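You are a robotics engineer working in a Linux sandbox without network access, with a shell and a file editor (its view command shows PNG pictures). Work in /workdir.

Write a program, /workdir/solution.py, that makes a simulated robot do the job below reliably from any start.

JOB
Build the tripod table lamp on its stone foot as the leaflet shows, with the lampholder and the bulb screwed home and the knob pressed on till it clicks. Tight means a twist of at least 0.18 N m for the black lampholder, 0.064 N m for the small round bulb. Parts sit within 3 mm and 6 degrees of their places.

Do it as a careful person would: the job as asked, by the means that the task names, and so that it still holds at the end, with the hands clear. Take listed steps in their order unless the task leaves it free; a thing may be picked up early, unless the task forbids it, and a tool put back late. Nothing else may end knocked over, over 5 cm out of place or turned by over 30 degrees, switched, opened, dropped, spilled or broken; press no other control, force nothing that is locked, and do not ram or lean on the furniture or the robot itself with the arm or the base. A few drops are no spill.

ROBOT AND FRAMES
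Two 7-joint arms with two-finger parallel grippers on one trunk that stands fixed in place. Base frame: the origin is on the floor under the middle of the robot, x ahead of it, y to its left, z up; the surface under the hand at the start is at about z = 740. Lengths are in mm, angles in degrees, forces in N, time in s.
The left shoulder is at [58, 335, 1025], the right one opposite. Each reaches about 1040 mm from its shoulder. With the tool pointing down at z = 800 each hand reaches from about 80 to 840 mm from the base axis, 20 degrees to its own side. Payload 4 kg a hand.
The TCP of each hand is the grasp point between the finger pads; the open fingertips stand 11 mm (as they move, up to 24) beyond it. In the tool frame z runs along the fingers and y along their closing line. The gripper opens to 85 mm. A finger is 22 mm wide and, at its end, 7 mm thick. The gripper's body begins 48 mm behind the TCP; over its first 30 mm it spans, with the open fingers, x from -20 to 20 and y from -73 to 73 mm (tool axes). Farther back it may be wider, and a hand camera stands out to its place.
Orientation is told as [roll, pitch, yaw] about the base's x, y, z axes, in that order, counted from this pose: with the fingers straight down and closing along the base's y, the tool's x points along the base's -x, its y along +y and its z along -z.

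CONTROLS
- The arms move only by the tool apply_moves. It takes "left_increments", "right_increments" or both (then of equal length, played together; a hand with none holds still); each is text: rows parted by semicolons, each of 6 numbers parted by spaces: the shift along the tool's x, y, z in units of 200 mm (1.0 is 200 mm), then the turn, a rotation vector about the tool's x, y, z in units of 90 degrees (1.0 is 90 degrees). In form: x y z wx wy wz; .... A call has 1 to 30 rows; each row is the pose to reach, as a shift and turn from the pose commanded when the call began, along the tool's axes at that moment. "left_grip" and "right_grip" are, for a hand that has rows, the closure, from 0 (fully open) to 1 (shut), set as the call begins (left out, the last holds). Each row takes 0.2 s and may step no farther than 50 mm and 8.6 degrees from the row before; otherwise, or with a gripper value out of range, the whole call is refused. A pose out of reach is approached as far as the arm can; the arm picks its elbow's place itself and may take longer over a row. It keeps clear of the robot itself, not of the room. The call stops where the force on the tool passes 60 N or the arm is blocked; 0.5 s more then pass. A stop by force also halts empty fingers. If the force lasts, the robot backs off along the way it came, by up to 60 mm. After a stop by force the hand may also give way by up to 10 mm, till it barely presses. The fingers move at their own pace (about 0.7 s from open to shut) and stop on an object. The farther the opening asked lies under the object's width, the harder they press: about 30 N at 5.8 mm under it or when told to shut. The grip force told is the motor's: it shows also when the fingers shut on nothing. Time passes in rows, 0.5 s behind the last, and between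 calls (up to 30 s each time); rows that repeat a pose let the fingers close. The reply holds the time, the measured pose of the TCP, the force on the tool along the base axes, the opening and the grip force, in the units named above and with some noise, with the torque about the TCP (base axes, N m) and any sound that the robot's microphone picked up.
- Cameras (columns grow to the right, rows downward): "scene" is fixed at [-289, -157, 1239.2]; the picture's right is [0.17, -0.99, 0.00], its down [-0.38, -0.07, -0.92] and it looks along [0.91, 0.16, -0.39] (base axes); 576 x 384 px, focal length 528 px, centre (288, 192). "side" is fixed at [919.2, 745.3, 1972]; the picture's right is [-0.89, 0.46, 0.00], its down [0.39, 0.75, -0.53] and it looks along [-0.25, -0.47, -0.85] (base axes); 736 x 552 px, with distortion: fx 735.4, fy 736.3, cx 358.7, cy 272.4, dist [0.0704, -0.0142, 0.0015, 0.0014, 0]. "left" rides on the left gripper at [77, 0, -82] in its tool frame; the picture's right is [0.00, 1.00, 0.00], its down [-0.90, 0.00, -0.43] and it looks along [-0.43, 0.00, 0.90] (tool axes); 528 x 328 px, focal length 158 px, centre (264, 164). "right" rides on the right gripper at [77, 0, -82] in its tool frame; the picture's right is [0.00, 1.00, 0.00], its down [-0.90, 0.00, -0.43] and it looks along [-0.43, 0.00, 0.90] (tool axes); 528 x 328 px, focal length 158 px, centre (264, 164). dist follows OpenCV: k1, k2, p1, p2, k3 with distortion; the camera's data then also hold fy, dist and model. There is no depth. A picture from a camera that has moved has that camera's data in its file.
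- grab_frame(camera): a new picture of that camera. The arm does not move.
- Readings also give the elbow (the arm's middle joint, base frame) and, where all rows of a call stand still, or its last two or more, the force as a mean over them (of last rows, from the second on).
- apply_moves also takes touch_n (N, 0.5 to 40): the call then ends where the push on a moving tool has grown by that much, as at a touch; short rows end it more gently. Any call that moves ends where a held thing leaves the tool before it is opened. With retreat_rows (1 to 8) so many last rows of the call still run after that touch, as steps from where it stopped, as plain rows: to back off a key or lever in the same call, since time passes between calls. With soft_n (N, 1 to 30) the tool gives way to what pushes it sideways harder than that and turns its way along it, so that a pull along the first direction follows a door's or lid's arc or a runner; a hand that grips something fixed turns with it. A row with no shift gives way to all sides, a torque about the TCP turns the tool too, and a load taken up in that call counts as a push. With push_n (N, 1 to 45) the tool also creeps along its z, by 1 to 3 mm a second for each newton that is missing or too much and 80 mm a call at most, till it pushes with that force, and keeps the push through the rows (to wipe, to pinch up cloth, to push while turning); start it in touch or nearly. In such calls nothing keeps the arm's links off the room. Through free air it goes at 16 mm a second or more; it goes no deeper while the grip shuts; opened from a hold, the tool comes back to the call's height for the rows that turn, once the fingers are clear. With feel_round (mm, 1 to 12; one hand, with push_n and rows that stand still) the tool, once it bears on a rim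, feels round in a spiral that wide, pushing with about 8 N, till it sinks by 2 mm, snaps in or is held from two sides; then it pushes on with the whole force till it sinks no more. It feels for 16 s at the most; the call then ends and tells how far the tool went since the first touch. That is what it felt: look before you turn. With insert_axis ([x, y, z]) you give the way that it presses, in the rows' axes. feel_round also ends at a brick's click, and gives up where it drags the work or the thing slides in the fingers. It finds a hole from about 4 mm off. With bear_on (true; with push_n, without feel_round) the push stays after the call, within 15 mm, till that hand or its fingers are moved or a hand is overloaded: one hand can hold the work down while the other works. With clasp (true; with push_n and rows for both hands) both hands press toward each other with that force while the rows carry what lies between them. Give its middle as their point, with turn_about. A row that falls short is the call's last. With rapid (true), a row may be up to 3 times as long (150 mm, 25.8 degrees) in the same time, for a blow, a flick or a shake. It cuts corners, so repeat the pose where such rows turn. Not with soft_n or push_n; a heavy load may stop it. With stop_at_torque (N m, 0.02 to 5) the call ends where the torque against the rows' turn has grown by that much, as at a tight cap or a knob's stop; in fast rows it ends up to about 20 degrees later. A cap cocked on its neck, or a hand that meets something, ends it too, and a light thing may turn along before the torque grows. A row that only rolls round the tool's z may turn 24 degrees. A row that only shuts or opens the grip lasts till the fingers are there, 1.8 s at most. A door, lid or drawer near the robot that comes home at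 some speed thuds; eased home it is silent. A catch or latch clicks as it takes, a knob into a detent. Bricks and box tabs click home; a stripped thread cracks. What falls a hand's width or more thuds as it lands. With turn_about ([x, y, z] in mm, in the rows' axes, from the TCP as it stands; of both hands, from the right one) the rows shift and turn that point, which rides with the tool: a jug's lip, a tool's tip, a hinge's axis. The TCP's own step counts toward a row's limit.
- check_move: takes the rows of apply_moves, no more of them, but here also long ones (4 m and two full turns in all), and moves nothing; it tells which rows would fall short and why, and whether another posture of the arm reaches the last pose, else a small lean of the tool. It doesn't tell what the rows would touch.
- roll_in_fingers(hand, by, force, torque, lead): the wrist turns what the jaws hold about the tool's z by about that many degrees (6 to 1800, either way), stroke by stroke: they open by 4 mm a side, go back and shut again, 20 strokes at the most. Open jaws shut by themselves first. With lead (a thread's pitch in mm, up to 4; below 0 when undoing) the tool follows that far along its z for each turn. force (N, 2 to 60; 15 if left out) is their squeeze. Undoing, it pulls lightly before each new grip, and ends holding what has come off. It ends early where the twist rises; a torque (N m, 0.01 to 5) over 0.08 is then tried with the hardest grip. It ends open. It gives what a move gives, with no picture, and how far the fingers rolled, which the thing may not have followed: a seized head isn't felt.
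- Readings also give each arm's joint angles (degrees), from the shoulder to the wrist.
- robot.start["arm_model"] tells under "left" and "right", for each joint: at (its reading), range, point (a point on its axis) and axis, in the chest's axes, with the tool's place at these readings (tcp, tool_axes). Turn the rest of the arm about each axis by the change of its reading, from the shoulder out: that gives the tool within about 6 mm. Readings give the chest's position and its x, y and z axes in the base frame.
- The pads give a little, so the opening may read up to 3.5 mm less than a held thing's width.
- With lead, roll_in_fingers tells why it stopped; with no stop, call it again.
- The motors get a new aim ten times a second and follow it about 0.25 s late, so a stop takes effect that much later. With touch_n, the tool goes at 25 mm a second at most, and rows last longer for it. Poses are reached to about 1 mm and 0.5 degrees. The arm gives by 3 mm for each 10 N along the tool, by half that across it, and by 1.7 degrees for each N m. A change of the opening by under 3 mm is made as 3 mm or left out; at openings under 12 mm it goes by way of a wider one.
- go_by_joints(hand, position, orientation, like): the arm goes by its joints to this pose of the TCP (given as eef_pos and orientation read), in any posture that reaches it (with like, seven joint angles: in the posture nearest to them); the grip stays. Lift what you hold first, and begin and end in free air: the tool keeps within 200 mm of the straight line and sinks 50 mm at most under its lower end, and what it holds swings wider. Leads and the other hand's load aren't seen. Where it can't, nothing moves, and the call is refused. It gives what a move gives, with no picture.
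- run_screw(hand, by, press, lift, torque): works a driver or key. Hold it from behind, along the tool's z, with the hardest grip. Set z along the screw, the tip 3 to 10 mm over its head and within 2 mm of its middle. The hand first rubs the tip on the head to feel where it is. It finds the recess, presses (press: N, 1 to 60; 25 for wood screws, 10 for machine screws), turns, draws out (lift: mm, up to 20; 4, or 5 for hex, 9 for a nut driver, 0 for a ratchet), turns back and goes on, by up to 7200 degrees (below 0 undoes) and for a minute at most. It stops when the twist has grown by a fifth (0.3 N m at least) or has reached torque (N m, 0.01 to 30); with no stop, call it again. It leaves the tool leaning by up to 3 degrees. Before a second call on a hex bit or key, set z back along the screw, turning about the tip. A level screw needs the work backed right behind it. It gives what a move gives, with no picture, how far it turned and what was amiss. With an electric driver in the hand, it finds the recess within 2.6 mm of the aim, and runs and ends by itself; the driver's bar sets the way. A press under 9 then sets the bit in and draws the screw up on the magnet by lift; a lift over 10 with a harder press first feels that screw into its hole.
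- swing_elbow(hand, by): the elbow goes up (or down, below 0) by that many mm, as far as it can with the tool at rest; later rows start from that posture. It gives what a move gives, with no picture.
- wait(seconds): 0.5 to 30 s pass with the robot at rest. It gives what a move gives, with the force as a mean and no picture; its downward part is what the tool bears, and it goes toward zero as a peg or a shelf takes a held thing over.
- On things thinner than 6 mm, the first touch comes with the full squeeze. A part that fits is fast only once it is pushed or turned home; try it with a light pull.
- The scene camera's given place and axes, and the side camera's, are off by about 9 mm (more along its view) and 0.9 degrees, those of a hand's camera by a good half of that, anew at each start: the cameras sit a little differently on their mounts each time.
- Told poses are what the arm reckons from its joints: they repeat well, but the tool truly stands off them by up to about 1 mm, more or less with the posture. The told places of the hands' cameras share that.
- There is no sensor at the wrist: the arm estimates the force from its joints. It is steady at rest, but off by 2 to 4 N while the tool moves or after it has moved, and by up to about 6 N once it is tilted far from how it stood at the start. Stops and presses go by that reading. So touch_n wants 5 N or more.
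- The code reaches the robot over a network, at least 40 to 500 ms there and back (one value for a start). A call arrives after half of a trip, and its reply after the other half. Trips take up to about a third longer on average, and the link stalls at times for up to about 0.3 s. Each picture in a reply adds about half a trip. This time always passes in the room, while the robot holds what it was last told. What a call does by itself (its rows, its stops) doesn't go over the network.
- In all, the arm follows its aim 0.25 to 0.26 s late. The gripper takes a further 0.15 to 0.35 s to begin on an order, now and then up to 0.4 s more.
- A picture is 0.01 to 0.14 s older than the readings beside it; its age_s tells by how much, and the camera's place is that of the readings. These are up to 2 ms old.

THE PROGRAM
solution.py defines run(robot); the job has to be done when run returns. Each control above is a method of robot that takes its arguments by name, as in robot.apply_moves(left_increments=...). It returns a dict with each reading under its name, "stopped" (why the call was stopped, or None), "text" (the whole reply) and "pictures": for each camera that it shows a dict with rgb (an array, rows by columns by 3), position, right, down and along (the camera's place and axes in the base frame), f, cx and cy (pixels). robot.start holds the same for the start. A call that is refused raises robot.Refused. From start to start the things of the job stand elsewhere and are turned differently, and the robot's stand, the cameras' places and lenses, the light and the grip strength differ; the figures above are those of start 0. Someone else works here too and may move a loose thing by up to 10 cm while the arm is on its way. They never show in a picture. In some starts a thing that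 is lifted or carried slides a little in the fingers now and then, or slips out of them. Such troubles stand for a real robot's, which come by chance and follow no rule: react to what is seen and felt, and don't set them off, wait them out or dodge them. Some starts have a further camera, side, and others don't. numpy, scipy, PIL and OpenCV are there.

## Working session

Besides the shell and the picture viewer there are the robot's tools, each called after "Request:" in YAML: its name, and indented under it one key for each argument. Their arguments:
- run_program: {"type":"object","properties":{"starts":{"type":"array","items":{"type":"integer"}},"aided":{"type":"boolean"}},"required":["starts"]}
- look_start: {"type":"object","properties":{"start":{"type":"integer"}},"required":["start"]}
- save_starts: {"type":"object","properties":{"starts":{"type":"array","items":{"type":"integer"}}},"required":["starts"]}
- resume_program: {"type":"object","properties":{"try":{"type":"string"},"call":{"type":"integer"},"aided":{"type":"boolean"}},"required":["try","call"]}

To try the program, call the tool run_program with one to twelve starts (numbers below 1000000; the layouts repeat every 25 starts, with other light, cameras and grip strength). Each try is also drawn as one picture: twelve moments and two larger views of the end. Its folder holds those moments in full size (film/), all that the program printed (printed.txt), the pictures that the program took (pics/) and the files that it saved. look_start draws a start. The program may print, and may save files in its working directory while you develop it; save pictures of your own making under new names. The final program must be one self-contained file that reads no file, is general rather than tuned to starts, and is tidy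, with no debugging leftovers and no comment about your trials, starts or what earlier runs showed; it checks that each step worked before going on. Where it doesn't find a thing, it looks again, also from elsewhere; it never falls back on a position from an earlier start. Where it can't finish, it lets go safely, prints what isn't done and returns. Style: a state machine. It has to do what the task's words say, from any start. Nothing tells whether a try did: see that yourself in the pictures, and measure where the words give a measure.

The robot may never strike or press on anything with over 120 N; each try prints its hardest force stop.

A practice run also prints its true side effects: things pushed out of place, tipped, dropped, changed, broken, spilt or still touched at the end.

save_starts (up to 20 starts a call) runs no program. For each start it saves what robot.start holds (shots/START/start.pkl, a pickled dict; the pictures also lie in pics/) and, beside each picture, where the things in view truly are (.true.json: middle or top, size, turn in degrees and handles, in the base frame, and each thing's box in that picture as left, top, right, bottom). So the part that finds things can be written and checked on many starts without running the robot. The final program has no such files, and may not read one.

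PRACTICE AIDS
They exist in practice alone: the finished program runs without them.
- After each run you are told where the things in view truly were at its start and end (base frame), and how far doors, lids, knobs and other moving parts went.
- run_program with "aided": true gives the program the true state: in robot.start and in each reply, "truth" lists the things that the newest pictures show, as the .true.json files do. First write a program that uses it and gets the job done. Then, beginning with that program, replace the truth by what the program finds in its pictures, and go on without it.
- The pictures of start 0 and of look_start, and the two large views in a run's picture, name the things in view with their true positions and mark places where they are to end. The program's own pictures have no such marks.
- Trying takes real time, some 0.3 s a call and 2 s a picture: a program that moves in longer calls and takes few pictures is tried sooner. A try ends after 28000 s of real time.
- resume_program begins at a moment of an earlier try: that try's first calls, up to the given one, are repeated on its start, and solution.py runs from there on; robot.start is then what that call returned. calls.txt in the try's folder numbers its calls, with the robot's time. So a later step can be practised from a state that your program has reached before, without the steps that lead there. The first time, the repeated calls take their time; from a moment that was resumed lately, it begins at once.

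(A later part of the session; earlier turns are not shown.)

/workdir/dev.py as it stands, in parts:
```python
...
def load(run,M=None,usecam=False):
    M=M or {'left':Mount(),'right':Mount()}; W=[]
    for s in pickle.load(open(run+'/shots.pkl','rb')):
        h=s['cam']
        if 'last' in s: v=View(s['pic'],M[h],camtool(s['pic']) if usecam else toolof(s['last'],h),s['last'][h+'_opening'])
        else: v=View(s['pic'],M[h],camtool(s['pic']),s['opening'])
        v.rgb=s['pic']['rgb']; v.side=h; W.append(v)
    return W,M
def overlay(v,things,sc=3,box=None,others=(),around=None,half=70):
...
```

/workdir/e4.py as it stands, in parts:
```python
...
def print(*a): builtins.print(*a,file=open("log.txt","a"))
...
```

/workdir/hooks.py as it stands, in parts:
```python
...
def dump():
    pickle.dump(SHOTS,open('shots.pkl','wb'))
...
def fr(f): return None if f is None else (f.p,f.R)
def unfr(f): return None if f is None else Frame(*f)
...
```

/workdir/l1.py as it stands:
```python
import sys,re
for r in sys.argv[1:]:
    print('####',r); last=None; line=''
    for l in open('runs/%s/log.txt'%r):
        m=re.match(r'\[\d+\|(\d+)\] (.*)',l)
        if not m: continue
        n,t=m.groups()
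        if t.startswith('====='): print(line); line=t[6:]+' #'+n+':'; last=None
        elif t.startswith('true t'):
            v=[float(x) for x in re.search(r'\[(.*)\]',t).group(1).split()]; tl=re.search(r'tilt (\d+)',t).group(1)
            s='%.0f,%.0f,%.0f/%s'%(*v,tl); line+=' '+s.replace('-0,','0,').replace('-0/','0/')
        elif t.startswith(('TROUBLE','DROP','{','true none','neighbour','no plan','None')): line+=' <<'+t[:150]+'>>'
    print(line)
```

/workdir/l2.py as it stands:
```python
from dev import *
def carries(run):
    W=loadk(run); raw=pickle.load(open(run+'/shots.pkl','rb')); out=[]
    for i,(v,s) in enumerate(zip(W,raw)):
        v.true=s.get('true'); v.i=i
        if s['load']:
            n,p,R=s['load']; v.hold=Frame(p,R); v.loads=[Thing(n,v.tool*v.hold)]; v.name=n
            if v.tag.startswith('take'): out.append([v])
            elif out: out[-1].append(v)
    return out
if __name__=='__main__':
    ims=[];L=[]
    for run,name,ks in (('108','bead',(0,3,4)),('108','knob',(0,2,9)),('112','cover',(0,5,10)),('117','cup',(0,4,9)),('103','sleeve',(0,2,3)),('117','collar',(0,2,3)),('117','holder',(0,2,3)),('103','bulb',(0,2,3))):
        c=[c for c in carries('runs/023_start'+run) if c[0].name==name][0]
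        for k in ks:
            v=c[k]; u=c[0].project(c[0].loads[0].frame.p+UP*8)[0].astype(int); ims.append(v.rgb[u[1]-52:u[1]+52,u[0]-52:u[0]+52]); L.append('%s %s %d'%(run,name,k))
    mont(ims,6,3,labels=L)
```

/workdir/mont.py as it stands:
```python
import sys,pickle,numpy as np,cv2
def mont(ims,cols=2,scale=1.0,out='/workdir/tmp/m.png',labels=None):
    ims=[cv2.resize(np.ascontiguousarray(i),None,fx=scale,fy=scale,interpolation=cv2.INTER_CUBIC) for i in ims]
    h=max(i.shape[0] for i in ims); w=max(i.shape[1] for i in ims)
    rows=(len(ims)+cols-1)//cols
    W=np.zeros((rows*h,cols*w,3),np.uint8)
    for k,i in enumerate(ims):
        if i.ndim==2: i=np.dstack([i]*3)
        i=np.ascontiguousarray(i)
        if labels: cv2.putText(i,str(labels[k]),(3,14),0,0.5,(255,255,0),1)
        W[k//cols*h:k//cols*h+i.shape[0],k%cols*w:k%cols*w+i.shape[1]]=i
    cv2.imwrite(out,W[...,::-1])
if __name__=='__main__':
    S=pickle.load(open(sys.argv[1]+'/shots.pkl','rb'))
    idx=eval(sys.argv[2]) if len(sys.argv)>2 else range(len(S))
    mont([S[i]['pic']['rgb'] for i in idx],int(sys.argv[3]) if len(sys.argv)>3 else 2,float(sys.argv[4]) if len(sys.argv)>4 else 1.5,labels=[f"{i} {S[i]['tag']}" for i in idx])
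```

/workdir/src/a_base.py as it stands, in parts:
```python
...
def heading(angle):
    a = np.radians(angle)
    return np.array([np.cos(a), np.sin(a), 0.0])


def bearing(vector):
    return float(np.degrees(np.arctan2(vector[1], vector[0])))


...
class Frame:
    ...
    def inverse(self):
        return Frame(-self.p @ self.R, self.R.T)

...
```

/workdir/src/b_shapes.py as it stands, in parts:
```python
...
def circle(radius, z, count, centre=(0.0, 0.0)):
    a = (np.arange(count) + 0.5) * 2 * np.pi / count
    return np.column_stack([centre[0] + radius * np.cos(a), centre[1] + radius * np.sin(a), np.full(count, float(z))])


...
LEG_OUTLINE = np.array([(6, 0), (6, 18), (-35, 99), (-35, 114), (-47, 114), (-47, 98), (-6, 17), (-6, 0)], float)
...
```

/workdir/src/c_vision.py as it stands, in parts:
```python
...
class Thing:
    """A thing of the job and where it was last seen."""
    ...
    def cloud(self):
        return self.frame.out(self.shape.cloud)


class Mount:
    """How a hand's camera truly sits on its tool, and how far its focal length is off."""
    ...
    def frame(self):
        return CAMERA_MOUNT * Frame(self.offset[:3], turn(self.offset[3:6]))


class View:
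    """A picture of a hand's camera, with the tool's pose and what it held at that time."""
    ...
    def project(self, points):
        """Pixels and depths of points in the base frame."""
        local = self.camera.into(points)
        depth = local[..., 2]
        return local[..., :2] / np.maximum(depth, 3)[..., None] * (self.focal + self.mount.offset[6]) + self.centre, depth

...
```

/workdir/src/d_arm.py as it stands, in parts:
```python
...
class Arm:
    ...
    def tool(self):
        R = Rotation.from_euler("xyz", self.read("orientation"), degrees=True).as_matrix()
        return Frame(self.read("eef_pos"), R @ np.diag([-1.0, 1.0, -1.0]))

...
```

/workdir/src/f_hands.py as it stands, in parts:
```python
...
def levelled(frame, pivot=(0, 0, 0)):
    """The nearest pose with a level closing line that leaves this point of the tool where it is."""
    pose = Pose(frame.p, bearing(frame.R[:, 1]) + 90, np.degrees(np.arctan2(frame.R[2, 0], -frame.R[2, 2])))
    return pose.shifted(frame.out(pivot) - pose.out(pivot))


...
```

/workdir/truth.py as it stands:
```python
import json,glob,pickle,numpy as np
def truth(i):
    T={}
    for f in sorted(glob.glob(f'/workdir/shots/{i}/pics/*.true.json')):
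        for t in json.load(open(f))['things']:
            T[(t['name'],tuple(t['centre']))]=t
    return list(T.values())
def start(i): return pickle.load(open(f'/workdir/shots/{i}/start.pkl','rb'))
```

```bash
cd /workdir && python3 l1.py 023_start103 023_start108 023_start112 023_start117 | cut -c1-260
```

```text
#### 023_start103

bulb left 0.00 0.00 #10: 0,0,0/0 0,0,0/0 0,0,0/0 1,0,1/0 0,0,1/0 0,0,0/0 0,-1,1/0 0,0,0/0 0,0,1/0 0,0,0/1 0,0,0/1
tube left 25.00 0.00 #23: 0,0,0/0 0,1,0/0 0,0,0/0 0,0,0/0 0,0,0/0 0,0,0/0 -1,0,0/1 0,1,0/1 -1,0,0/1 -1,0,-1/1 -1,0,0/1
shade left 25.00 0.00 #36: 0,0,0/0 0,0,1/0 0,0,-4/0 0,0,-5/0 -1,0,-4/0 0,0,-5/0 0,0,-4/0 0,0,-4/0 0,0,-5/0 1,0,-4/0 0,0,-4/0
leg 1 left -25.00 0.00 #49: 0,-1,0/3 0,0,0/3 0,0,0/3 0,0,0/3 0,0,0/3 -1,0,-4/0 -1,0,-3/0 -1,0,-3/0 -1,0,-3/0 -1,0,-3/0 -3,0,-7/1
leg 3 left -25.00 0.00 #62: 0,1,0/3 0,0,0/3 1,-1,0/3 0,0,0/3 0,0,0/3 1,0,0/3 0,0,0/3 0,0,0/3 1,0,1/3 0,0,0/3 1,0,0/3
knob left 15.00 0.00 #75: 0,0,1/0 0,-1,1/0 0,0,1/0 0,0,1/0 0,0,1/1 0,0,1/0 0,0,1/0 0,0,1/1 0,0,1/1 0,0,1/1 0,0,1/1
collar right 35.00 0.00 #95: 0,0,0/0 0,0,0/0 0,-1,0/0 0,-1,0/0 0,0,0/0 0,0,1/0 0,0,0/0 0,0,1/0 0,-1,0/0 0,0,0/0 0,-1,0/0
bead right 35.00 0.00 #108: 0,0,0/0 -1,0,0/0 -1,0,0/0 -1,0,0/0 0,1,0/0 -1,-1,0/1 -1,0,0/1 -1,1,0/1 -1,0,0/1 -2,0,1/1 -1,1,0/1
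sleeve right 35.00 0.00 #121: 0,0,0/1 1,-1,0/1 0,-1,0/1 0,0,0/1 0,1,-1/1 1,0,0/1 -1,0,1/0 -1,-1,1/0 -1,-1,0/1 -1,0,1/0 -1,0,0/0
cup left 15.00 0.00 #134: 1,0,1/0 0,0,0/0 0,0,1/0 0,0,0/0 0,1,0/0 1,0,0/0 1,0,0/0 0,0,1/0 0,0,1/0 1,0,0/0 0,0,0/0
holder left 0.00 0.00 #147: 0,0,0/0 0,0,0/0 0,0,0/0 0,0,0/0 0,0,0/0 0,0,0/0 0,0,0/0 0,0,0/0 0,0,0/0 0,0,0/0 0,0,0/0
cover left 15.00 0.00 #160: 0,0,0/0 0,0,0/0 1,0,0/0 0,0,0/0 0,0,0/0 0,0,0/0 0,0,0/0 1,1,0/0 0,0,0/0 0,0,1/0 1,0,0/0
#### 023_start108

knob right 25.00 0.00 #9: 0,-1,1/0 0,-1,0/0 -1,-1,1/2 0,-1,1/2 -1,0,1/2 0,-1,1/2 -1,-1,1/2 -1,-1,1/2 -1,-1,1/2 -1,-1,0/4 0,-1,0/4
collar right 25.00 0.00 #22: 0,-1,0/0 0,-1,1/0 0,-1,0/0 0,-1,0/0 0,0,0/0 1,-1,0/0 0,-1,0/0 0,-1,-1/0 0,-1,0/0 0,-1,0/0 0,-1,1/0
bead right 25.00 0.00 #35: 0,-1,0/0 0,-1,0/0 -2,0,1/4 -1,-1,0/3 -3,0,3/5 -1,-1,3/5 -3,-1,3/5 -2,0,3/5 -3,-1,3/6 -2,-1,3/5 -2,-1,3/5
sleeve right 25.00 0.00 #48: <<neighbour holder 0.11 38>> <<TROUBLE the holder is not where it was>>
cup left 25.00 0.00 #59: 0,1,1/0 1,0,1/0 1,0,1/0 1,0,1/0 1,0,1/0 0,1,1/0 0,0,1/0 1,0,0/1 1,0,1/0 0,0,1/1 -1,1,-2/2
holder right 0.00 0.00 #72: 1,0,0/0 1,0,0/0 1,-1,1/0 0,0,0/0 1,-1,1/0 1,1,0/0 1,-1,1/0 0,-1,0/0 1,0,0/0 1,0,0/0 0,0,0/0
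cover left 25.00 0.00 #85: 0,-1,0/0 0,-1,0/0 0,-1,0/1 1,0,0/0 0,0,0/0 0,-1,1/1 -1,0,2/1 -2,-1,2/1 -1,-1,2/1 -2,0,2/1 -1,-1,2/1 <<no plan bulb>>
tube left 35.00 0.00 #98: 1,0,0/0 1,-1,0/0 1,-1,0/0 1,0,0/0 1,-1,0/0 1,0,0/0 1,0,0/0 1,0,0/0 0,0,0/0 1,0,0/0 1,0,0/0
shade right 25.00 180.00 #111: 1,1,0/0 1,1,0/0 1,1,-5/0 1,1,-6/0 2,0,-6/0 <<DROPPED shade [ 608.5 -249.7 1103.7]  0.0, 1025.0]>> <<{'name': 'navy lampshade', 'centre': [624.0, -222.0, 787.0], 'size': [150.0, 150.0, 95.0], 'yaw': 177.0, 'tilt': 0, 'foot_top_z':
leg 1 right 25.00 180.00 #121: 1,-1,0/3 1,-1,1/3 0,-1,0/3 0,-1,0/2 0,-1,0/3 1,-1,0/3 1,-1,0/3 0,-1,0/2 0,0,1/3 0,-1,1/2 1,-1,0/2
leg 3 left 25.00 180.00 #134: -1,-1,0/3 -1,-1,1/3 -1,-1,0/3 -1,0,1/3 -1,0,0/3 0,-1,1/3 0,0,0/3 -1,-1,1/3 -1,-1,1/3 -1,-1,1/3 -1,-1,0/3
#### 023_start112

cup right 25.00 0.00 #12: 1,0,1/0 0,0,1/0 0,1,1/0 0,0,0/0 0,0,-3/2 0,0,-2/2 0,0,-2/2 1,0,-2/2 1,0,-2/2 0,0,-2/2 0,0,-2/2
holder right 0.00 0.00 #25: 0,0,0/0 0,0,0/0 0,0,0/0 1,0,0/0 0,0,0/0 0,0,0/0 0,1,0/0 0,-1,0/0 0,0,0/0 1,0,0/0 1,0,0/0
cover right 25.00 0.00 #38: 0,0,0/0 1,-1,0/0 0,0,0/0 0,0,0/0 0,0,0/0 -1,1,2/2 -1,0,2/2 -1,0,2/2 -1,0,2/2 -2,0,4/4 -2,0,4/4 <<no plan bulb>>
tube left 35.00 0.00 #58: 0,0,0/0 -1,0,1/0 <<DROPPED tube [817.3 223.2 919.2] hest position: [0.0, 0.1, 1024.9]>> <<{'name': 'opal diffuser tube', 'centre': [1110.0, 160.0, 768.0], 'size': [56.0, 56.0, 92.0], 'yaw': -164.0, 'tilt': 90, 'foot_top_z': [733.0, 80
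shade right 25.00 180.00 #65: 0,1,0/0 1,0,0/0 1,0,0/0 0,0,0/0 1,0,0/0 0,0,0/0 0,0,0/0 1,0,0/0 1,1,0/0 1,1,0/0 0,0,0/0
leg 1 left 25.00 180.00 #78: 0,0,0/3 0,0,0/3 1,1,-2/1 1,0,-2/0 1,1,-1/0 1,0,-2/1 1,0,-2/0 1,0,-2/1 1,0,-2/0 1,1,-1/0 1,0,-2/0
leg 3 left 25.00 180.00 #91: -1,1,0/3 0,0,1/3 0,0,0/3 0,1,1/3 0,0,1/3 0,0,0/3 0,0,0/3 0,0,1/3 0,0,0/3 -1,0,1/3 -1,0,1/3
knob right 15.00 0.00 #104: 0,0,1/0 0,0,1/0 1,0,0/0 1,0,1/0 0,1,1/0 1,1,1/1 0,0,1/0 1,0,1/0 0,0,1/0 0,0,1/0 0,0,1/0
collar left 25.00 0.00 #117: 0,1,0/0 0,0,0/0 1,0,0/0 0,1,0/0 0,1,1/0 0,0,0/0 0,0,1/0 0,1,0/0 0,0,0/0 1,0,0/0 0,0,0/0
bead left 25.00 0.00 #130: 0,0,0/1 0,-1,-1/1 -1,0,0/1 0,0,0/1 0,0,0/1 0,-1,0/1 0,0,0/1 0,0,0/1 -1,0,1/2 -1,-1,0/2 0,0,1/2
sleeve left 25.00 0.00 #143: -1,0,0/1 0,0,0/1 0,0,0/1 0,0,0/1 0,0,0/1 -1,0,0/1 0,0,0/1 0,1,1/0 0,0,0/1 0,0,0/1 0,0,0/1
#### 023_start117

shade right 25.00 180.00 #9: 0,0,0/0 0,0,0/0 -1,-1,0/1 -2,-1,0/1 -2,0,0/1 -2,-1,0/1 -2,0,0/1 -2,-1,0/1 -2,-1,0/1 -2,-1,0/1 -2,0,0/1
leg 1 left 25.00 180.00 #29: 0,0,0/3 -1,1,0/3 1,0,-2/1 0,0,-2/1 1,0,-2/0 0,0,-2/1 1,0,-3/1 0,0,-2/0 0,0,-3/1 0,0,-2/0 0,0,-2/0
leg 3 left 25.00 180.00 #42: 0,0,0/3 0,0,0/3 1,0,-2/0 0,1,-3/0 1,0,-3/1 0,-1,-3/0 1,0,-3/0 0,0,-3/0 0,0,-3/1 1,0,-3/1 0,0,-3/1
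knob left 15.00 0.00 #55: 1,-1,1/0 1,-1,1/0 2,0,0/0 1,0,1/0 2,-1,1/0 1,0,0/0 1,0,1/0 1,0,0/0 1,0,0/0 1,-1,1/0 1,-1,1/0
collar left 25.00 0.00 #68: 1,-1,0/0 1,-1,0/0 2,-1,0/0 1,-1,0/0 1,-1,0/0 1,-1,0/0 1,0,0/0 0,-1,0/0 2,0,0/0 2,-1,1/0 1,-1,0/0
bead right 25.00 0.00 #81: 1,0,0/0 2,0,0/0 1,0,0/0 1,0,0/0 1,0,0/0 2,-1,0/0 1,0,0/0 1,0,0/0 1,0,0/0 2,0,0/0 2,0,0/0
sleeve right 25.00 0.00 #94: -1,0,0/0 0,-1,1/0 -1,0,1/0 0,0,0/0 0,-1,0/0 -1,-1,0/0 0,0,1/1 -1,0,0/1 0,0,1/0 0,0,1/1 0,0,0/1
cup left 45.00 0.00 #107: 1,-1,1/0 1,-1,0/0 0,-1,0/0 1,-1,0/0 -1,0,-1/4 0,-1,-1/4 0,0,-1/4 -1,-1,-1/4 0,-1,-1/4 -1,-1,-3/7 -1,-1,-3/7
holder right 0.00 0.00 #120: 1,0,0/0 1,0,0/0 1,0,0/0 0,0,1/0 0,0,0/0 1,0,0/0 0,0,0/0 0,0,0/0 0,0,0/0 0,0,0/0 0,0,1/0
cover left 25.00 0.00 #133: 1,-1,0/0 0,-1,0/0 1,0,-1/0 1,-1,0/0 1,0,0/0 1,-1,0/0 1,-1,0/0 0,-1,-1/0 1,0,-1/0 1,0,0/0 1,-1,1/0 <<no plan bulb>>
tube right 25.00 0.00 #146: 0,0,0/0 0,0,0/0 0,0,0/0 0,0,0/0 -1,0,-4/3 -1,0,-4/3 -1,-1,-5/3 -1,0,-5/4 -1,0,-5/3 -1,0,-5/3 -2,1,-10/6
```

```bash
cd /workdir && grep -l feel_round runs/*/solution.py; grep -h -A2 feel_round runs/*/trace.txt | cut -c1-420 | head -40; grep -h "try " runs/02[012]*/log.txt | awk '{print $3,$4}' | sort | uniq -c | sort -rn | head -30
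```

```text
runs/013_start34/solution.py
runs/013_start59/solution.py
runs/013_start9/solution.py
runs/014_start34/solution.py
runs/014_start59/solution.py
runs/014_start9/solution.py
runs/015_start3/solution.py
runs/015_start9/solution.py
runs/016_start3/solution.py
runs/016_start9/solution.py
runs/017_start9/solution.py
runs/018_start9/solution.py
runs/019_start9/solution.py
94 apply_moves {'push_n': 8, 'feel_round': 3, 'insert_axis': [-0.27731504319514255, 1.3877787807814457e-17, 0.9607790416207445], 'right_increments': '2 rows -> [0. 0. 0. 0. 0. 0.]'}
      => t136.2 p[659.2, -164.5, 850.6] o[-0.6, 16.3, -55.9] F[0.0, -1.4, 2.9] T[0.12, 0.17, 0.04] op10.1 J[-10  72 -67  48  45  87  92]
      !! the right tool went since the first touch: [-0.2, -0.1, -13.2] | stopped in row 2 (right hand): it sank and bears again, or is held from two sides; the commanded pose is now the measured one
--
59 apply_moves {'push_n': 8, 'feel_round': 3, 'insert_axis': [-0.27060082794495627, -3.469446951953614e-18, 0.9626916390597272], 'right_increments': '2 rows -> [0. 0. 0. 0. 0. 0.]'}
      => t100.0 p[616.8, -143.6, 852.8] o[-0.4, 16.0, -175.5] F[0.4, -0.4, 0.4] T[0.05, 0.17, -0.1] op9.9 J[ -3  46 -41  90  49  46 -53]
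      !! the right tool went since the first touch: [-0.1, -0.5, -13.5] | stopped in row 2 (right hand): it sank and bears again, or is held from two sides; the commanded pose is now the measured one
--
134 apply_moves {'push_n': 8, 'feel_round': 3, 'insert_axis': [-0.14090144228210488, 0.0, 0.9900236277800761], 'right_increments': '2 rows -> [0. 0. 0. 0. 0. 0.]'}
      => t213.0 p[651.2, -117.8, 843.2] o[0.1, 8.0, 65.1] F[-3.5, -0.3, 8.0] T[-0.16, 0.28, 0.32] op9.9 J[  18   60  -13   48   16   80 -144]
      !! the right tool went since the first touch: [-1.5, -2.7, -0.1]
--
58 apply_moves {'push_n': 8, 'feel_round': 3, 'insert_axis': [-0.27228063100262373, 0.0, 0.9622178848788943], 'right_increments': '2 rows -> [0. 0. 0. 0. 0. 0.]'}
      => t103.4 p[613.8, -141.2, 852.9] o[0.2, 16.5, -173.8] F[2.6, -2.3, 7.4] T[-0.04, -0.23, 0.15] op10.1 J[ -2  45 -39  91  48  44 -52]
      !! the right tool went since the first touch: [-3.7, 1.2, -0.2]
--
98 apply_moves {'push_n': 8, 'feel_round': 3, 'insert_axis': [-0.26893349999813904, 0.0, 0.9631587473406193], 'right_increments': '2 rows -> [0. 0. 0. 0. 0. 0.]'}
      => t154.9 p[657.2, -175.9, 851.5] o[0.1, 15.7, -54.9] F[1.0, 3.0, 5.8] T[-0.14, -0.3, 0.1] op10.1 J[-11  70 -63  51  42  85  94]
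      !! the right tool went since the first touch: [3.2, -10.1, -0.8]
--
137 apply_moves {'push_n': 8, 'feel_round': 3, 'insert_axis': [-0.1339869870584616, 0.0, 0.9909830913285027], 'right_increments': '2 rows -> [0. 0. 0. 0. 0. 0.]'}
      => t213.6 p[652.2, -117.0, 843.8] o[1.8, 7.2, 67.4] F[1.1, 0.8, -1.7] T[-0.11, 0.12, -0.1] op10.1 J[  18   60  -12   47   14   80 -140]
      !! the right tool went since the first touch: [3.2, -3.2, -8.9] | stopped in row 2 (right hand): it sank and bears again, or is held from two sides; the commanded pose is now the measured one
    121 leg 1
     65 leg 3
     32 collar [
     23 leg 2
     22 collar [0.
     20 tube [0.
     20 tube [
     12 tube [-0.
     12 collar [-0.
     11 tube [-0.82
     10 tube [-1.65
      9 knob [0.
      9 collar [-0.82
      8 collar [-2.81
      8 collar [-2.47
      8 collar [-1.83
      8 collar [-1.65
      8 collar [-0.97
      8 collar [-0.95
      6 tube [0.82
      6 tube [-0.95
      5 tube [1.65
      5 collar [0.82
      4 tube [-2.47
      4 collar [2.81
      4 collar [2.47
      4 collar [1.83
      4 collar [1.65
      4 collar [0.97
      4 collar [0.95
```

```bash
cd /workdir && for r in 022_start109 022_start100; do grep -h "try \|rim\|track\|=====" runs/$r/log.txt | cut -c1-150; done | head -130
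```

```text
[83|9] ===== knob right 15.00 0.00 -15.43
[107|13] track knob [-0.84 -0.05  1.15] [ 0.01 -1.19 -0.  ] share 1.00/0.80 op 0.0
[113|14] track knob [-0.57 -0.08  0.82] [ 0.01 -1.31  0.  ] share 1.00/0.80 op 0.0
[119|14] try knob [0. 0.] level 24.0 off [-0.22 -1.35] F [-1.   0.1  5.4]
[130|15] ===== leg 1 right 15.00 180.00 -8.78
[147|19] track leg 1 [ 0.73  0.13 -0.14] [-0.02  0.54  0.  ] share 0.78/0.75 op 0.0
[154|20] track leg 1 [1.17 0.13 0.28] [-0.02  0.83  0.  ] share 0.74/0.75 op 0.0
[161|20] try leg 1 [0. 0.] level 7.5 off [-0.24 -0.08] F [-0.2 -0.4 -0.3]
[165|21] ===== leg 2 right 15.00 180.00 -11.68
[180|25] track leg 2 [ 1.09 -0.08  1.7 ] [0.01 0.79 0.  ] share 0.94/0.70 op 0.0
[186|26] track leg 2 [-1.63 -0.08  0.12] [ 0.01 -0.64 -0.  ] share 0.97/0.70 op 0.0
[193|26] try leg 2 [0. 0.] level 7.5 off [-0.15  0.32] F [-1.4 -0.2  5.8]
[197|27] ===== leg 3 right 7.00 180.00 -9.90
[216|31] track leg 3 [1.09 0.01 0.26] [0.02 0.48 0.  ] share 0.87/0.72 op 0.0
[222|32] track leg 3 [-0.3  -0.   -0.32] [ 0.02 -0.24  0.  ] share 0.89/0.72 op 0.0
[227|32] try leg 3 [0. 0.] level 20.1 off [-0.12  0.16] F [-0.6  0.6 -0.1]
[232|32] try leg 3 [0.82 0.47] level 21.5 off [ 1.   -0.81] F [-0.2 -1.  -0.9]
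[240|32] try leg 3 [-0.82 -0.48] level 7.4 off [-0.51  0.32] F [-1.5 -0.1  5.7]
[243|33] ===== collar right 25.00 0.00 -2.00
[261|37] track collar [-1.05 -0.2   0.1 ] [ 0.02 -2.89 -0.  ] share 0.84/0.97 op -0.5
[265|38] track collar [-0.73 -0.05 -0.17] [ 0.   -1.98 -0.  ] share 0.84/0.97 op -0.5
[275|38] try collar [0. 0.] level 109.6 off [ 0.52 -0.25] F [ 0.   1.5 -2.1]
[279|39] ===== bead right 25.00 0.00 -15.13
[300|43] track bead [-0.38  0.01  0.71] [-0.01  0.83  0.  ] share 0.85/0.92 op -0.4
[304|44] track bead [-0.41  0.06  0.64] [-0.01  0.53 -0.  ] share 0.80/0.92 op -0.4
[310|44] try bead [0. 0.] level 170.3 off [ 0.23 -0.28] F [-2.3  0.5 -2.2]
[316|44] try bead [0.82 0.47] level 170.1 off [1.46 0.08] F [-0.1  1.2 -0.9]
[328|44] try bead [-0.82 -0.48] level 125.5 off [-0.94  0.01] F [ 0.  -1.2 -1.5]
[332|45] ===== sleeve right 15.00 0.00 -15.83
[349|49] track sleeve [ 0.55  0.16 -0.82] [-0.03  0.54 -0.  ] share 0.73/0.74 op 0.0
[352|50] track sleeve [ 0.39  0.1  -0.48] [-0.02  0.59 -0.  ] share 0.67/0.74 op 0.0
[361|50] try sleeve [0. 0.] level 141.2 off [0.65 0.06] F [ 0.3 -1.3 -1.8]
[365|51] ===== cup right 25.00 0.00 -2.85
[383|55] track cup [-0.77 -0.36 -0.35] [ 0.06 -0.89 -0.  ] share 0.78/0.92 op 0.0
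[387|56] track cup [-1.07 -0.53 -0.27] [ 0.08 -1.68  0.  ] share 0.78/0.92 op 0.0
[395|56] try cup [0. 0.] level 158.4 off [ 0.94 -0.19] F [-1.8  2.1 -1.2]
[398|57] ===== holder right 0.00 0.00 -2.87
[415|61] track holder [-0.56 -0.01  0.66] [ 0.02 -0.4   0.  ] share 0.93/0.95 op 0.0
[418|62] track holder [ 0.31  0.29 -0.  ] [-0.04  0.19  0.  ] share 0.88/0.95 op 0.0
[425|62] rim 170.50
[435|62] try holder [0. 0.] level 165.4 off [-0.21 -0.02] F [-1.8 -1.9  4.6]
[614|63] ===== cover right 25.00 0.00 -5.50
[632|67] track cover [ 0.29 -0.25 -0.63] [ 0.02 -0.63  0.  ] share 0.82/1.00 op 0.0
[634|68] track cover [ 0.81 -0.24 -0.13] [ 0.02  1.17 -0.  ] share 0.84/1.00 op 0.0
[642|68] try cover [0. 0.] level 159.8 off [0.75 0.23] F [ 0.5 -0.4 -1.9]
[645|69] ===== bulb right 0.00 0.00 -2.05
[659|73] track bulb [ 0.3  -0.08 -0.2 ] [ 0.01  0.09 -0.  ] share 0.85/0.85 op 0.0
[661|74] track bulb [ 0.18  0.01 -0.04] [-0.    0.05 -0.  ] share 0.81/0.85 op 0.0
[668|74] try bulb [0. 0.] level 184.5 off [-0.2   0.04] F [-4.3 -0.8  3.7]
[781|75] ===== tube right 25.00 0.00 -2.84
[797|79] track tube [ 0.14 -0.06 -0.2 ] [-0.08 -0.04 -0.  ] share 0.80/0.80 op 0.0
[800|80] track tube [ 0.44 -0.15 -0.36] [-0.06  0.02 -0.  ] share 0.80/0.80 op 0.0
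[813|80] try tube [0. 0.] level 160.0 off [ 0.18 -0.12] F [-2.7  0.7  3. ]
[819|81] ===== shade right 25.00 180.00 -3.17
[839|85] track shade [-0.75  0.01 -0.34] [-0.01 -0.68 -0.  ] share 0.90/0.90 op 0.0
[841|86] track shade [-0.65  0.04 -0.3 ] [-0.02 -0.6  -0.  ] share 0.91/0.90 op 0.0
[850|86] try shade [0. 0.] level 161.2 off [-0.96  0.14] F [-1.  -0.1  3.8]
[282|21] ===== knob left 15.00 0.00 -11.28
[300|25] track knob [-0.18 -0.02  0.09] [ 0.01 -1.4  -0.  ] share 1.00/0.78 op 0.0
[307|26] track knob [-0.34  0.03  0.25] [-0.   -0.91  0.  ] share 0.96/0.78 op 0.0
[313|26] try knob [0. 0.] level 24.0 off [-0.07  0.51] F [-0.3  0.7 -0.1]
[321|27] ===== leg 1 left -25.00 0.00 -8.22
[337|31] track leg 1 [ 0.08 -0.05 -0.06] [0.01 0.18 0.  ] share 1.00/0.87 op 0.0
[342|32] track leg 1 [-0.53 -0.04  0.46] [ 0.01 -0.02 -0.  ] share 1.00/0.87 op 0.0
[347|32] try leg 1 [0. 0.] level 20.0 off [ 0.19 -0.2 ] F [ 0.  -1.1 -1.3]
[350|32] try leg 1 [0.82 0.47] level 20.7 off [ 0.27 -0.42] F [ 0.7 -1.2 -1.6]
[357|32] try leg 1 [-0.82 -0.48] level 7.4 off [-0.26  0.63] F [ 0.9  0.5 -1.2]
[360|33] ===== leg 2 left -25.00 0.00 -9.21
[377|37] track leg 2 [ 1.76 -0.04 -0.11] [0.01 1.45 0.  ] share 1.00/0.93 op 0.0
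[383|38] track leg 2 [-0.62  0.01  2.27] [-0.05 -1.3   0.  ] share 0.85/0.93 op 0.0
[389|38] try leg 2 [0. 0.] level 7.4 off [-0.06  0.1 ] F [0.2 1.1 5.5]
[392|39] ===== leg 3 right 25.00 180.00 -16.70
[413|43] track leg 3 [ 0.35  0.13 -0.11] [0.01 0.04 0.  ] share 0.33/0.50 op 0.0
[419|44] track leg 3 [-0.54  0.2   1.25] [0.02 0.18 0.  ] share 0.33/0.50 op 0.0
[423|44] try leg 3 [0. 0.] level 21.2 off [-0.64 -0.01] F [1.1 1.1 2. ]
[427|44] try leg 3 [0.82 0.47] level 21.9 off [0.41 0.77] F [2.  1.8 3.1]
[431|44] try leg 3 [-0.82 -0.48] level 20.4 off [-1.02 -0.48] F [0.5 1.9 1.4]
[434|44] try leg 3 [0.   0.95] level 21.1 off [-0.55  0.07] F [2.4 1.4 2. ]
[438|44] try leg 3 [-0.   -0.95] level 21.7 off [ 1.5  -0.58] F [1.9 0.4 1.9]
[444|44] try leg 3 [-0.82  0.47] level 7.8 off [-0.94 -0.06] F [0.3 1.1 3. ]
[447|45] ===== collar right 25.00 0.00 -2.40
[464|49] track collar [ 1.11 -0.3  -1.42] [ 0.02 -0.96 -0.  ] share 0.74/0.87 op 0.0
[468|50] track collar [ 0.04 -0.09 -0.31] [ 0.01 -1.9  -0.  ] share 0.75/0.87 op 0.0
[479|50] try collar [0. 0.] level 109.5 off [ 0.27 -0.02] F [-0.2 -0.8  1.6]
[482|51] ===== bead left 25.00 0.00 -12.81
[505|55] track bead [-0.28  0.1  -0.06] [-0.01 -0.41 -0.  ] share 0.82/0.92 op 0.0
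[508|56] track bead [-0.42  0.05 -0.18] [-0.01 -2.61  0.  ] share 0.74/0.92 op 0.0
[517|56] try bead [0. 0.] level 125.7 off [-0.24 -0.36] F [1.3 0.6 1. ]
[521|57] ===== sleeve left 15.00 0.00 -13.68
[536|61] track sleeve [ 2.07 -0.05 -3.48] [0.   5.95 0.  ] share 0.58/0.92 op 0.0
[539|62] track sleeve [ 1.25 -0.07 -3.06] [0.01 5.21 0.  ] share 0.58/0.92 op 0.0
[549|62] try sleeve [0. 0.] level 141.8 off [0.28 0.17] F [ 1.  -0.5  1.1]
[552|63] ===== cup left 25.00 0.00 -1.39
[568|67] track cup [ 0.54  0.04 -0.36] [-0.03  1.7  -0.  ] share 0.98/0.98 op 0.0
[571|68] track cup [ 0.15 -0.06 -0.07] [0.   0.44 0.  ] share 0.99/0.98 op 0.0
[580|68] try cup [0. 0.] level 157.9 off [-0.12 -0.26] F [ 1.1 -0.1  0.9]
[583|69] ===== holder right 0.00 0.00 -2.64
[604|73] track holder [-0.76 -0.01  1.15] [ 0.01 -0.02 -0.  ] share 0.93/0.96 op 0.0
[608|74] track holder [-0.4  -0.05  0.65] [0.02 0.02 0.  ] share 0.74/0.96 op 0.0
[615|74] rim 170.09
[625|74] try holder [0. 0.] level 165.4 off [-0.33  0.5 ] F [-2.7  0.3  7.7]
[846|83] ===== cover left 25.00 0.00 -4.36
[869|87] track cover [ 1.31 -0.24 -2.65] [ 0.02 -1.07 -0.  ] share 0.72/0.98 op 0.0
[871|88] track cover [ 0.25 -0.08 -0.42] [-0.01 -0.01  0.  ] share 0.84/0.98 op 0.0
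[881|88] try cover [0. 0.] level 160.3 off [-0.05  0.18] F [-1.4  0.6  1.4]
[884|89] ===== bulb right 0.00 0.00 -1.79
[906|93] track bulb [ 0.19  0.06 -0.2 ] [-0.01  0.05  0.  ] share 0.69/0.75 op 0.0
[907|94] track bulb [ 0.28  0.06 -0.1 ] [-0.    0.08 -0.  ] share 0.63/0.75 op 0.0
[917|94] try bulb [0. 0.] level 184.9 off [-0.15 -0.93] F [-1.  -2.2  7.5]
[1037|95] ===== tube left 25.00 0.00 -1.42
[1058|99] track tube [ 0.75 -0.06 -1.22] [-0.08  0.2  -0.  ] share 0.83/0.80 op 0.0
[1059|100] track tube [ 0.78 -0.08 -1.3 ] [-0.06  0.19 -0.  ] share 0.80/0.80 op 0.0
[1069|100] try tube [0. 0.] level 160.3 off [-0.05  0.07] F [ 0.9 -1.   0. ]
[1073|101] ===== shade right 25.00 180.00 -2.77
[1095|105] track shade [ 0.1  -0.09  0.  ] [-0.05  0.13  0.  ] share 0.90/0.98 op 0.0
[1097|106] track shade [ 0.28 -0.05  0.14] [-0.05  0.3   0.  ] share 0.93/0.98 op 0.0
[1110|106] try shade [0. 0.] level 161.4 off [-2.11  0.35] F [-0.7  0.4  5.4]
```

```bash
cd /workdir && cat > m1.py <<'EOF'
# cache the carries in compact form
from l2 import *
import pickle
D=[]
for run in ('023_start103','023_start108','023_start112','023_start117'):
    for c in carries('runs/'+run):
        rows=[]
        for v in c:
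            t=v.true; tr=None
            if t:
                car=v.tool*v.hold; sh=v.loads[0].shape; mid=car.out((sh.cloud.min(0)+sh.cloud.max(0))/2); d=np.array(t['centre'])-mid; az=bearing(v.tool.R[:,1])+90
                tr=(d@heading(az),d[2],t['tilt'])
            rows.append(dict(pic=dict(rgb=v.rgb,f=v.focal,cx=v.centre[0]+.5,cy=v.centre[1]+.5),tool=fr(v.tool),op=v.opening,hold=fr(v.hold),mount=v.mount.offset,tr=tr))
        D.append((run[-3:],c[0].name,rows))
for run in ('022_start109','022_start100','022_start103','022_start108','022_start112','022_start117'):
    for c in carries('runs/'+run):
        D.append(('22_'+run[-3:],c[0].name,[dict(pic=dict(rgb=v.rgb,f=v.focal,cx=v.centre[0]+.5,cy=v.centre[1]+.5),tool=fr(v.tool),op=v.opening,hold=fr(v.hold),mount=v.mount.offset,tr=None) for v in c]))
pickle.dump(D,open('tmp/carries.pkl','wb')); print(len(D))
EOF
python3 m1.py; ls -la tmp/carries.pkl
cat > m2.py <<'EOF'
from dev import *
D=pickle.load(open('tmp/carries.pkl','rb'))
def views(name,rows):
    out=[]
    for r in rows:
        m=Mount(); m.offset=r['mount']; m.known=True
        v=View(r['pic'],m,unfr(r['tool']),r['op']); v.hold=unfr(r['hold']); v.tr=r['tr']; v.rgb=r['pic']['rgb']; v.loads=[Thing(name,v.tool*v.hold)]; out.append(v)
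    return out
if __name__=='__main__':
    ims=[];L=[]
    for run,name,rows in D:
        if run==sys.argv[1]:
            v=views(name,rows[1:2])[0]; t=v.loads[0]; px=v.project(t.cloud)[0]; c=(px.min(0)+px.max(0))/2; h=int(min(150,max(40,(px.max(0)-px.min(0)).max()/2+12)))
            c=np.clip(c,h,v.size-h).astype(int); sc=max(1,int(round(200/h)))
            ims.append(cv2.resize(overlay(v,[t],sc,box=(c[0]-h,c[1]-h,c[0]+h,c[1]+h)),(380,380))); L.append(name)
    mont(ims,4,1,labels=L)
EOF
python3 m2.py 117
```

```text
92
-rw-r--r-- 1 agent agent 347449524 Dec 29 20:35 tmp/carries.pkl
```

View /workdir/tmp/m.png

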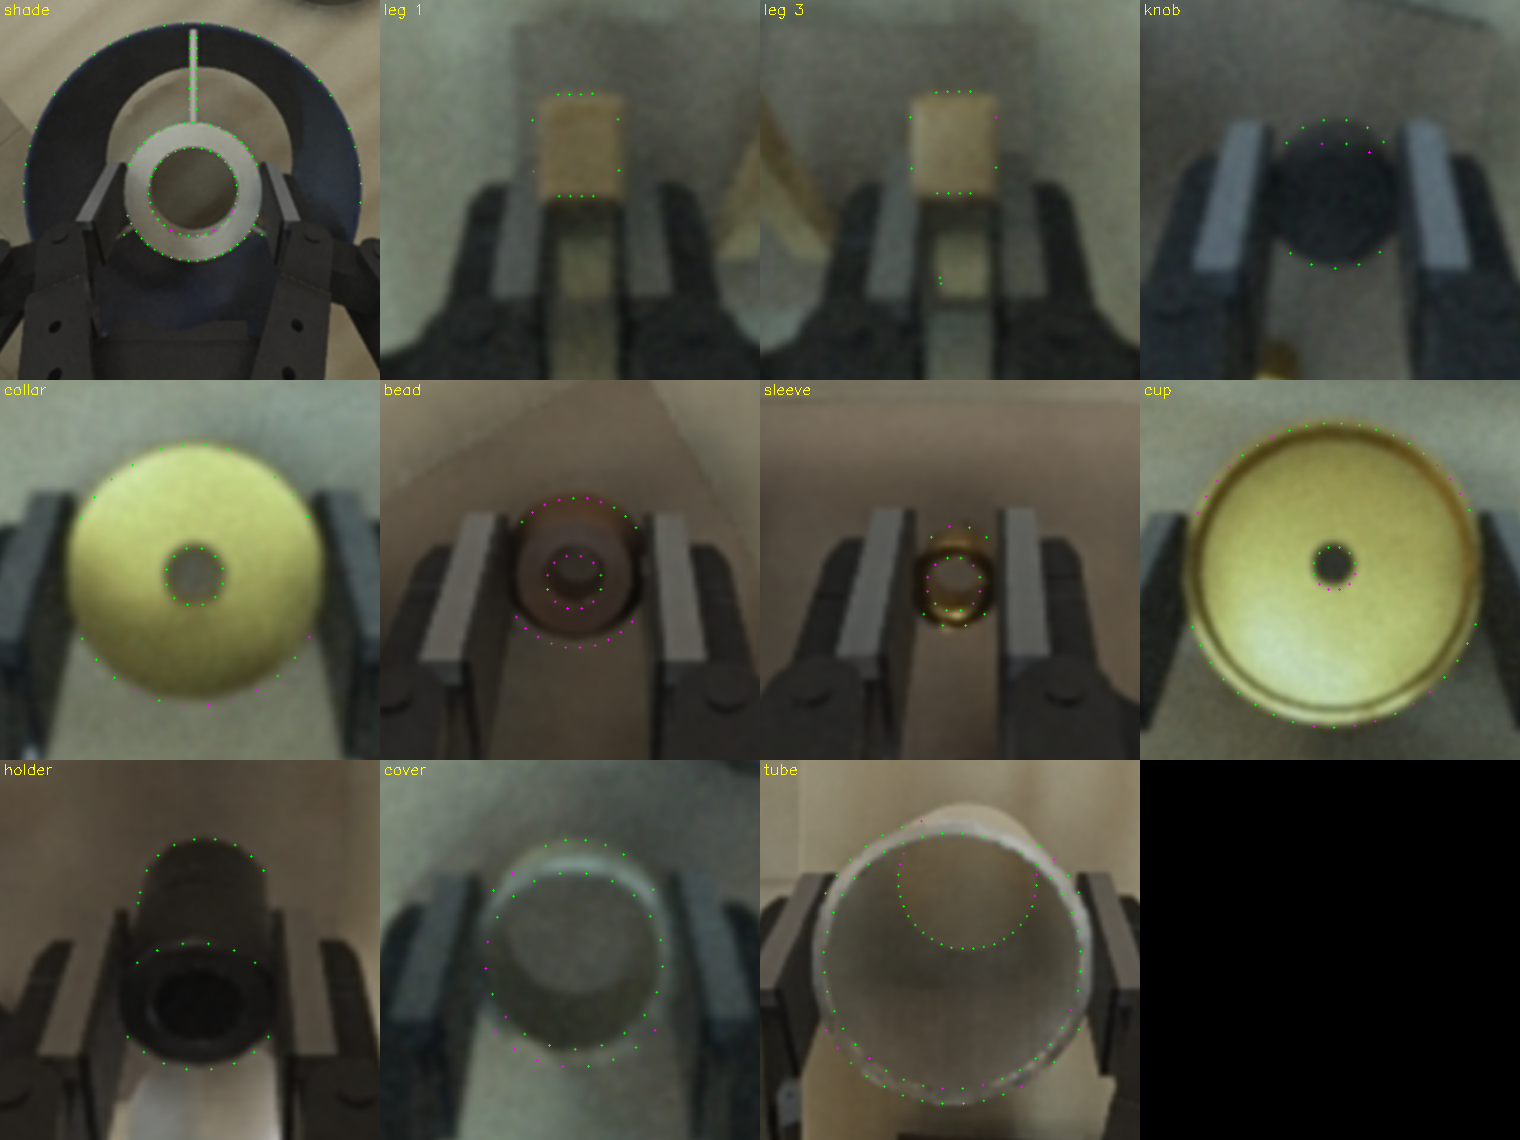

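```bash
cd /workdir && cat > m3.py <<'EOF'
from m2 import *
ims=[];L=[]
for run,name,ks in (('103','leg 1',(1,5,10)),('103','leg 3',(3,)),('112','leg 1',(1,2,3)),('108','leg 1',(3,)),('22_100','leg 3',(1,2)),('22_109','leg 3',(1,2))):
    rows=[r for a,b,r in D if a==run and b==name][0]; V=views(name,[rows[k] for k in ks])
    for k,v in zip(ks,V):
        t=v.loads[0]; px=v.project(t.cloud)[0]; c=(px.min(0)+px.max(0))/2; h=48
        c=np.clip(c,h,v.size-h).astype(int); im=np.clip(v.rgb*1.4,0,255).astype(np.uint8); sc=4
        im=cv2.resize(im,None,fx=sc,fy=sc,interpolation=cv2.INTER_CUBIC)
        for j,(x,z) in enumerate(LEG_OUTLINE):
            u=((v.project(t.frame.out([(x,5,z)]))[0][0]+.5)*sc).astype(int); cv2.circle(im,tuple(u),2,(255,0,0),-1); cv2.putText(im,str(j),(u[0]+4,u[1]+4),0,.4,(255,255,0))
        ims.append(im[(c[1]-h)*sc:(c[1]+h)*sc,(c[0]-h)*sc:(c[0]+h)*sc]); L.append('%s %s %d t%.0f'%(run,name,k,levelled(v.hold.inverse()).tilt))
mont(ims,4,1,labels=L)
EOF
python3 m3.py
```

```text
(no output)
```

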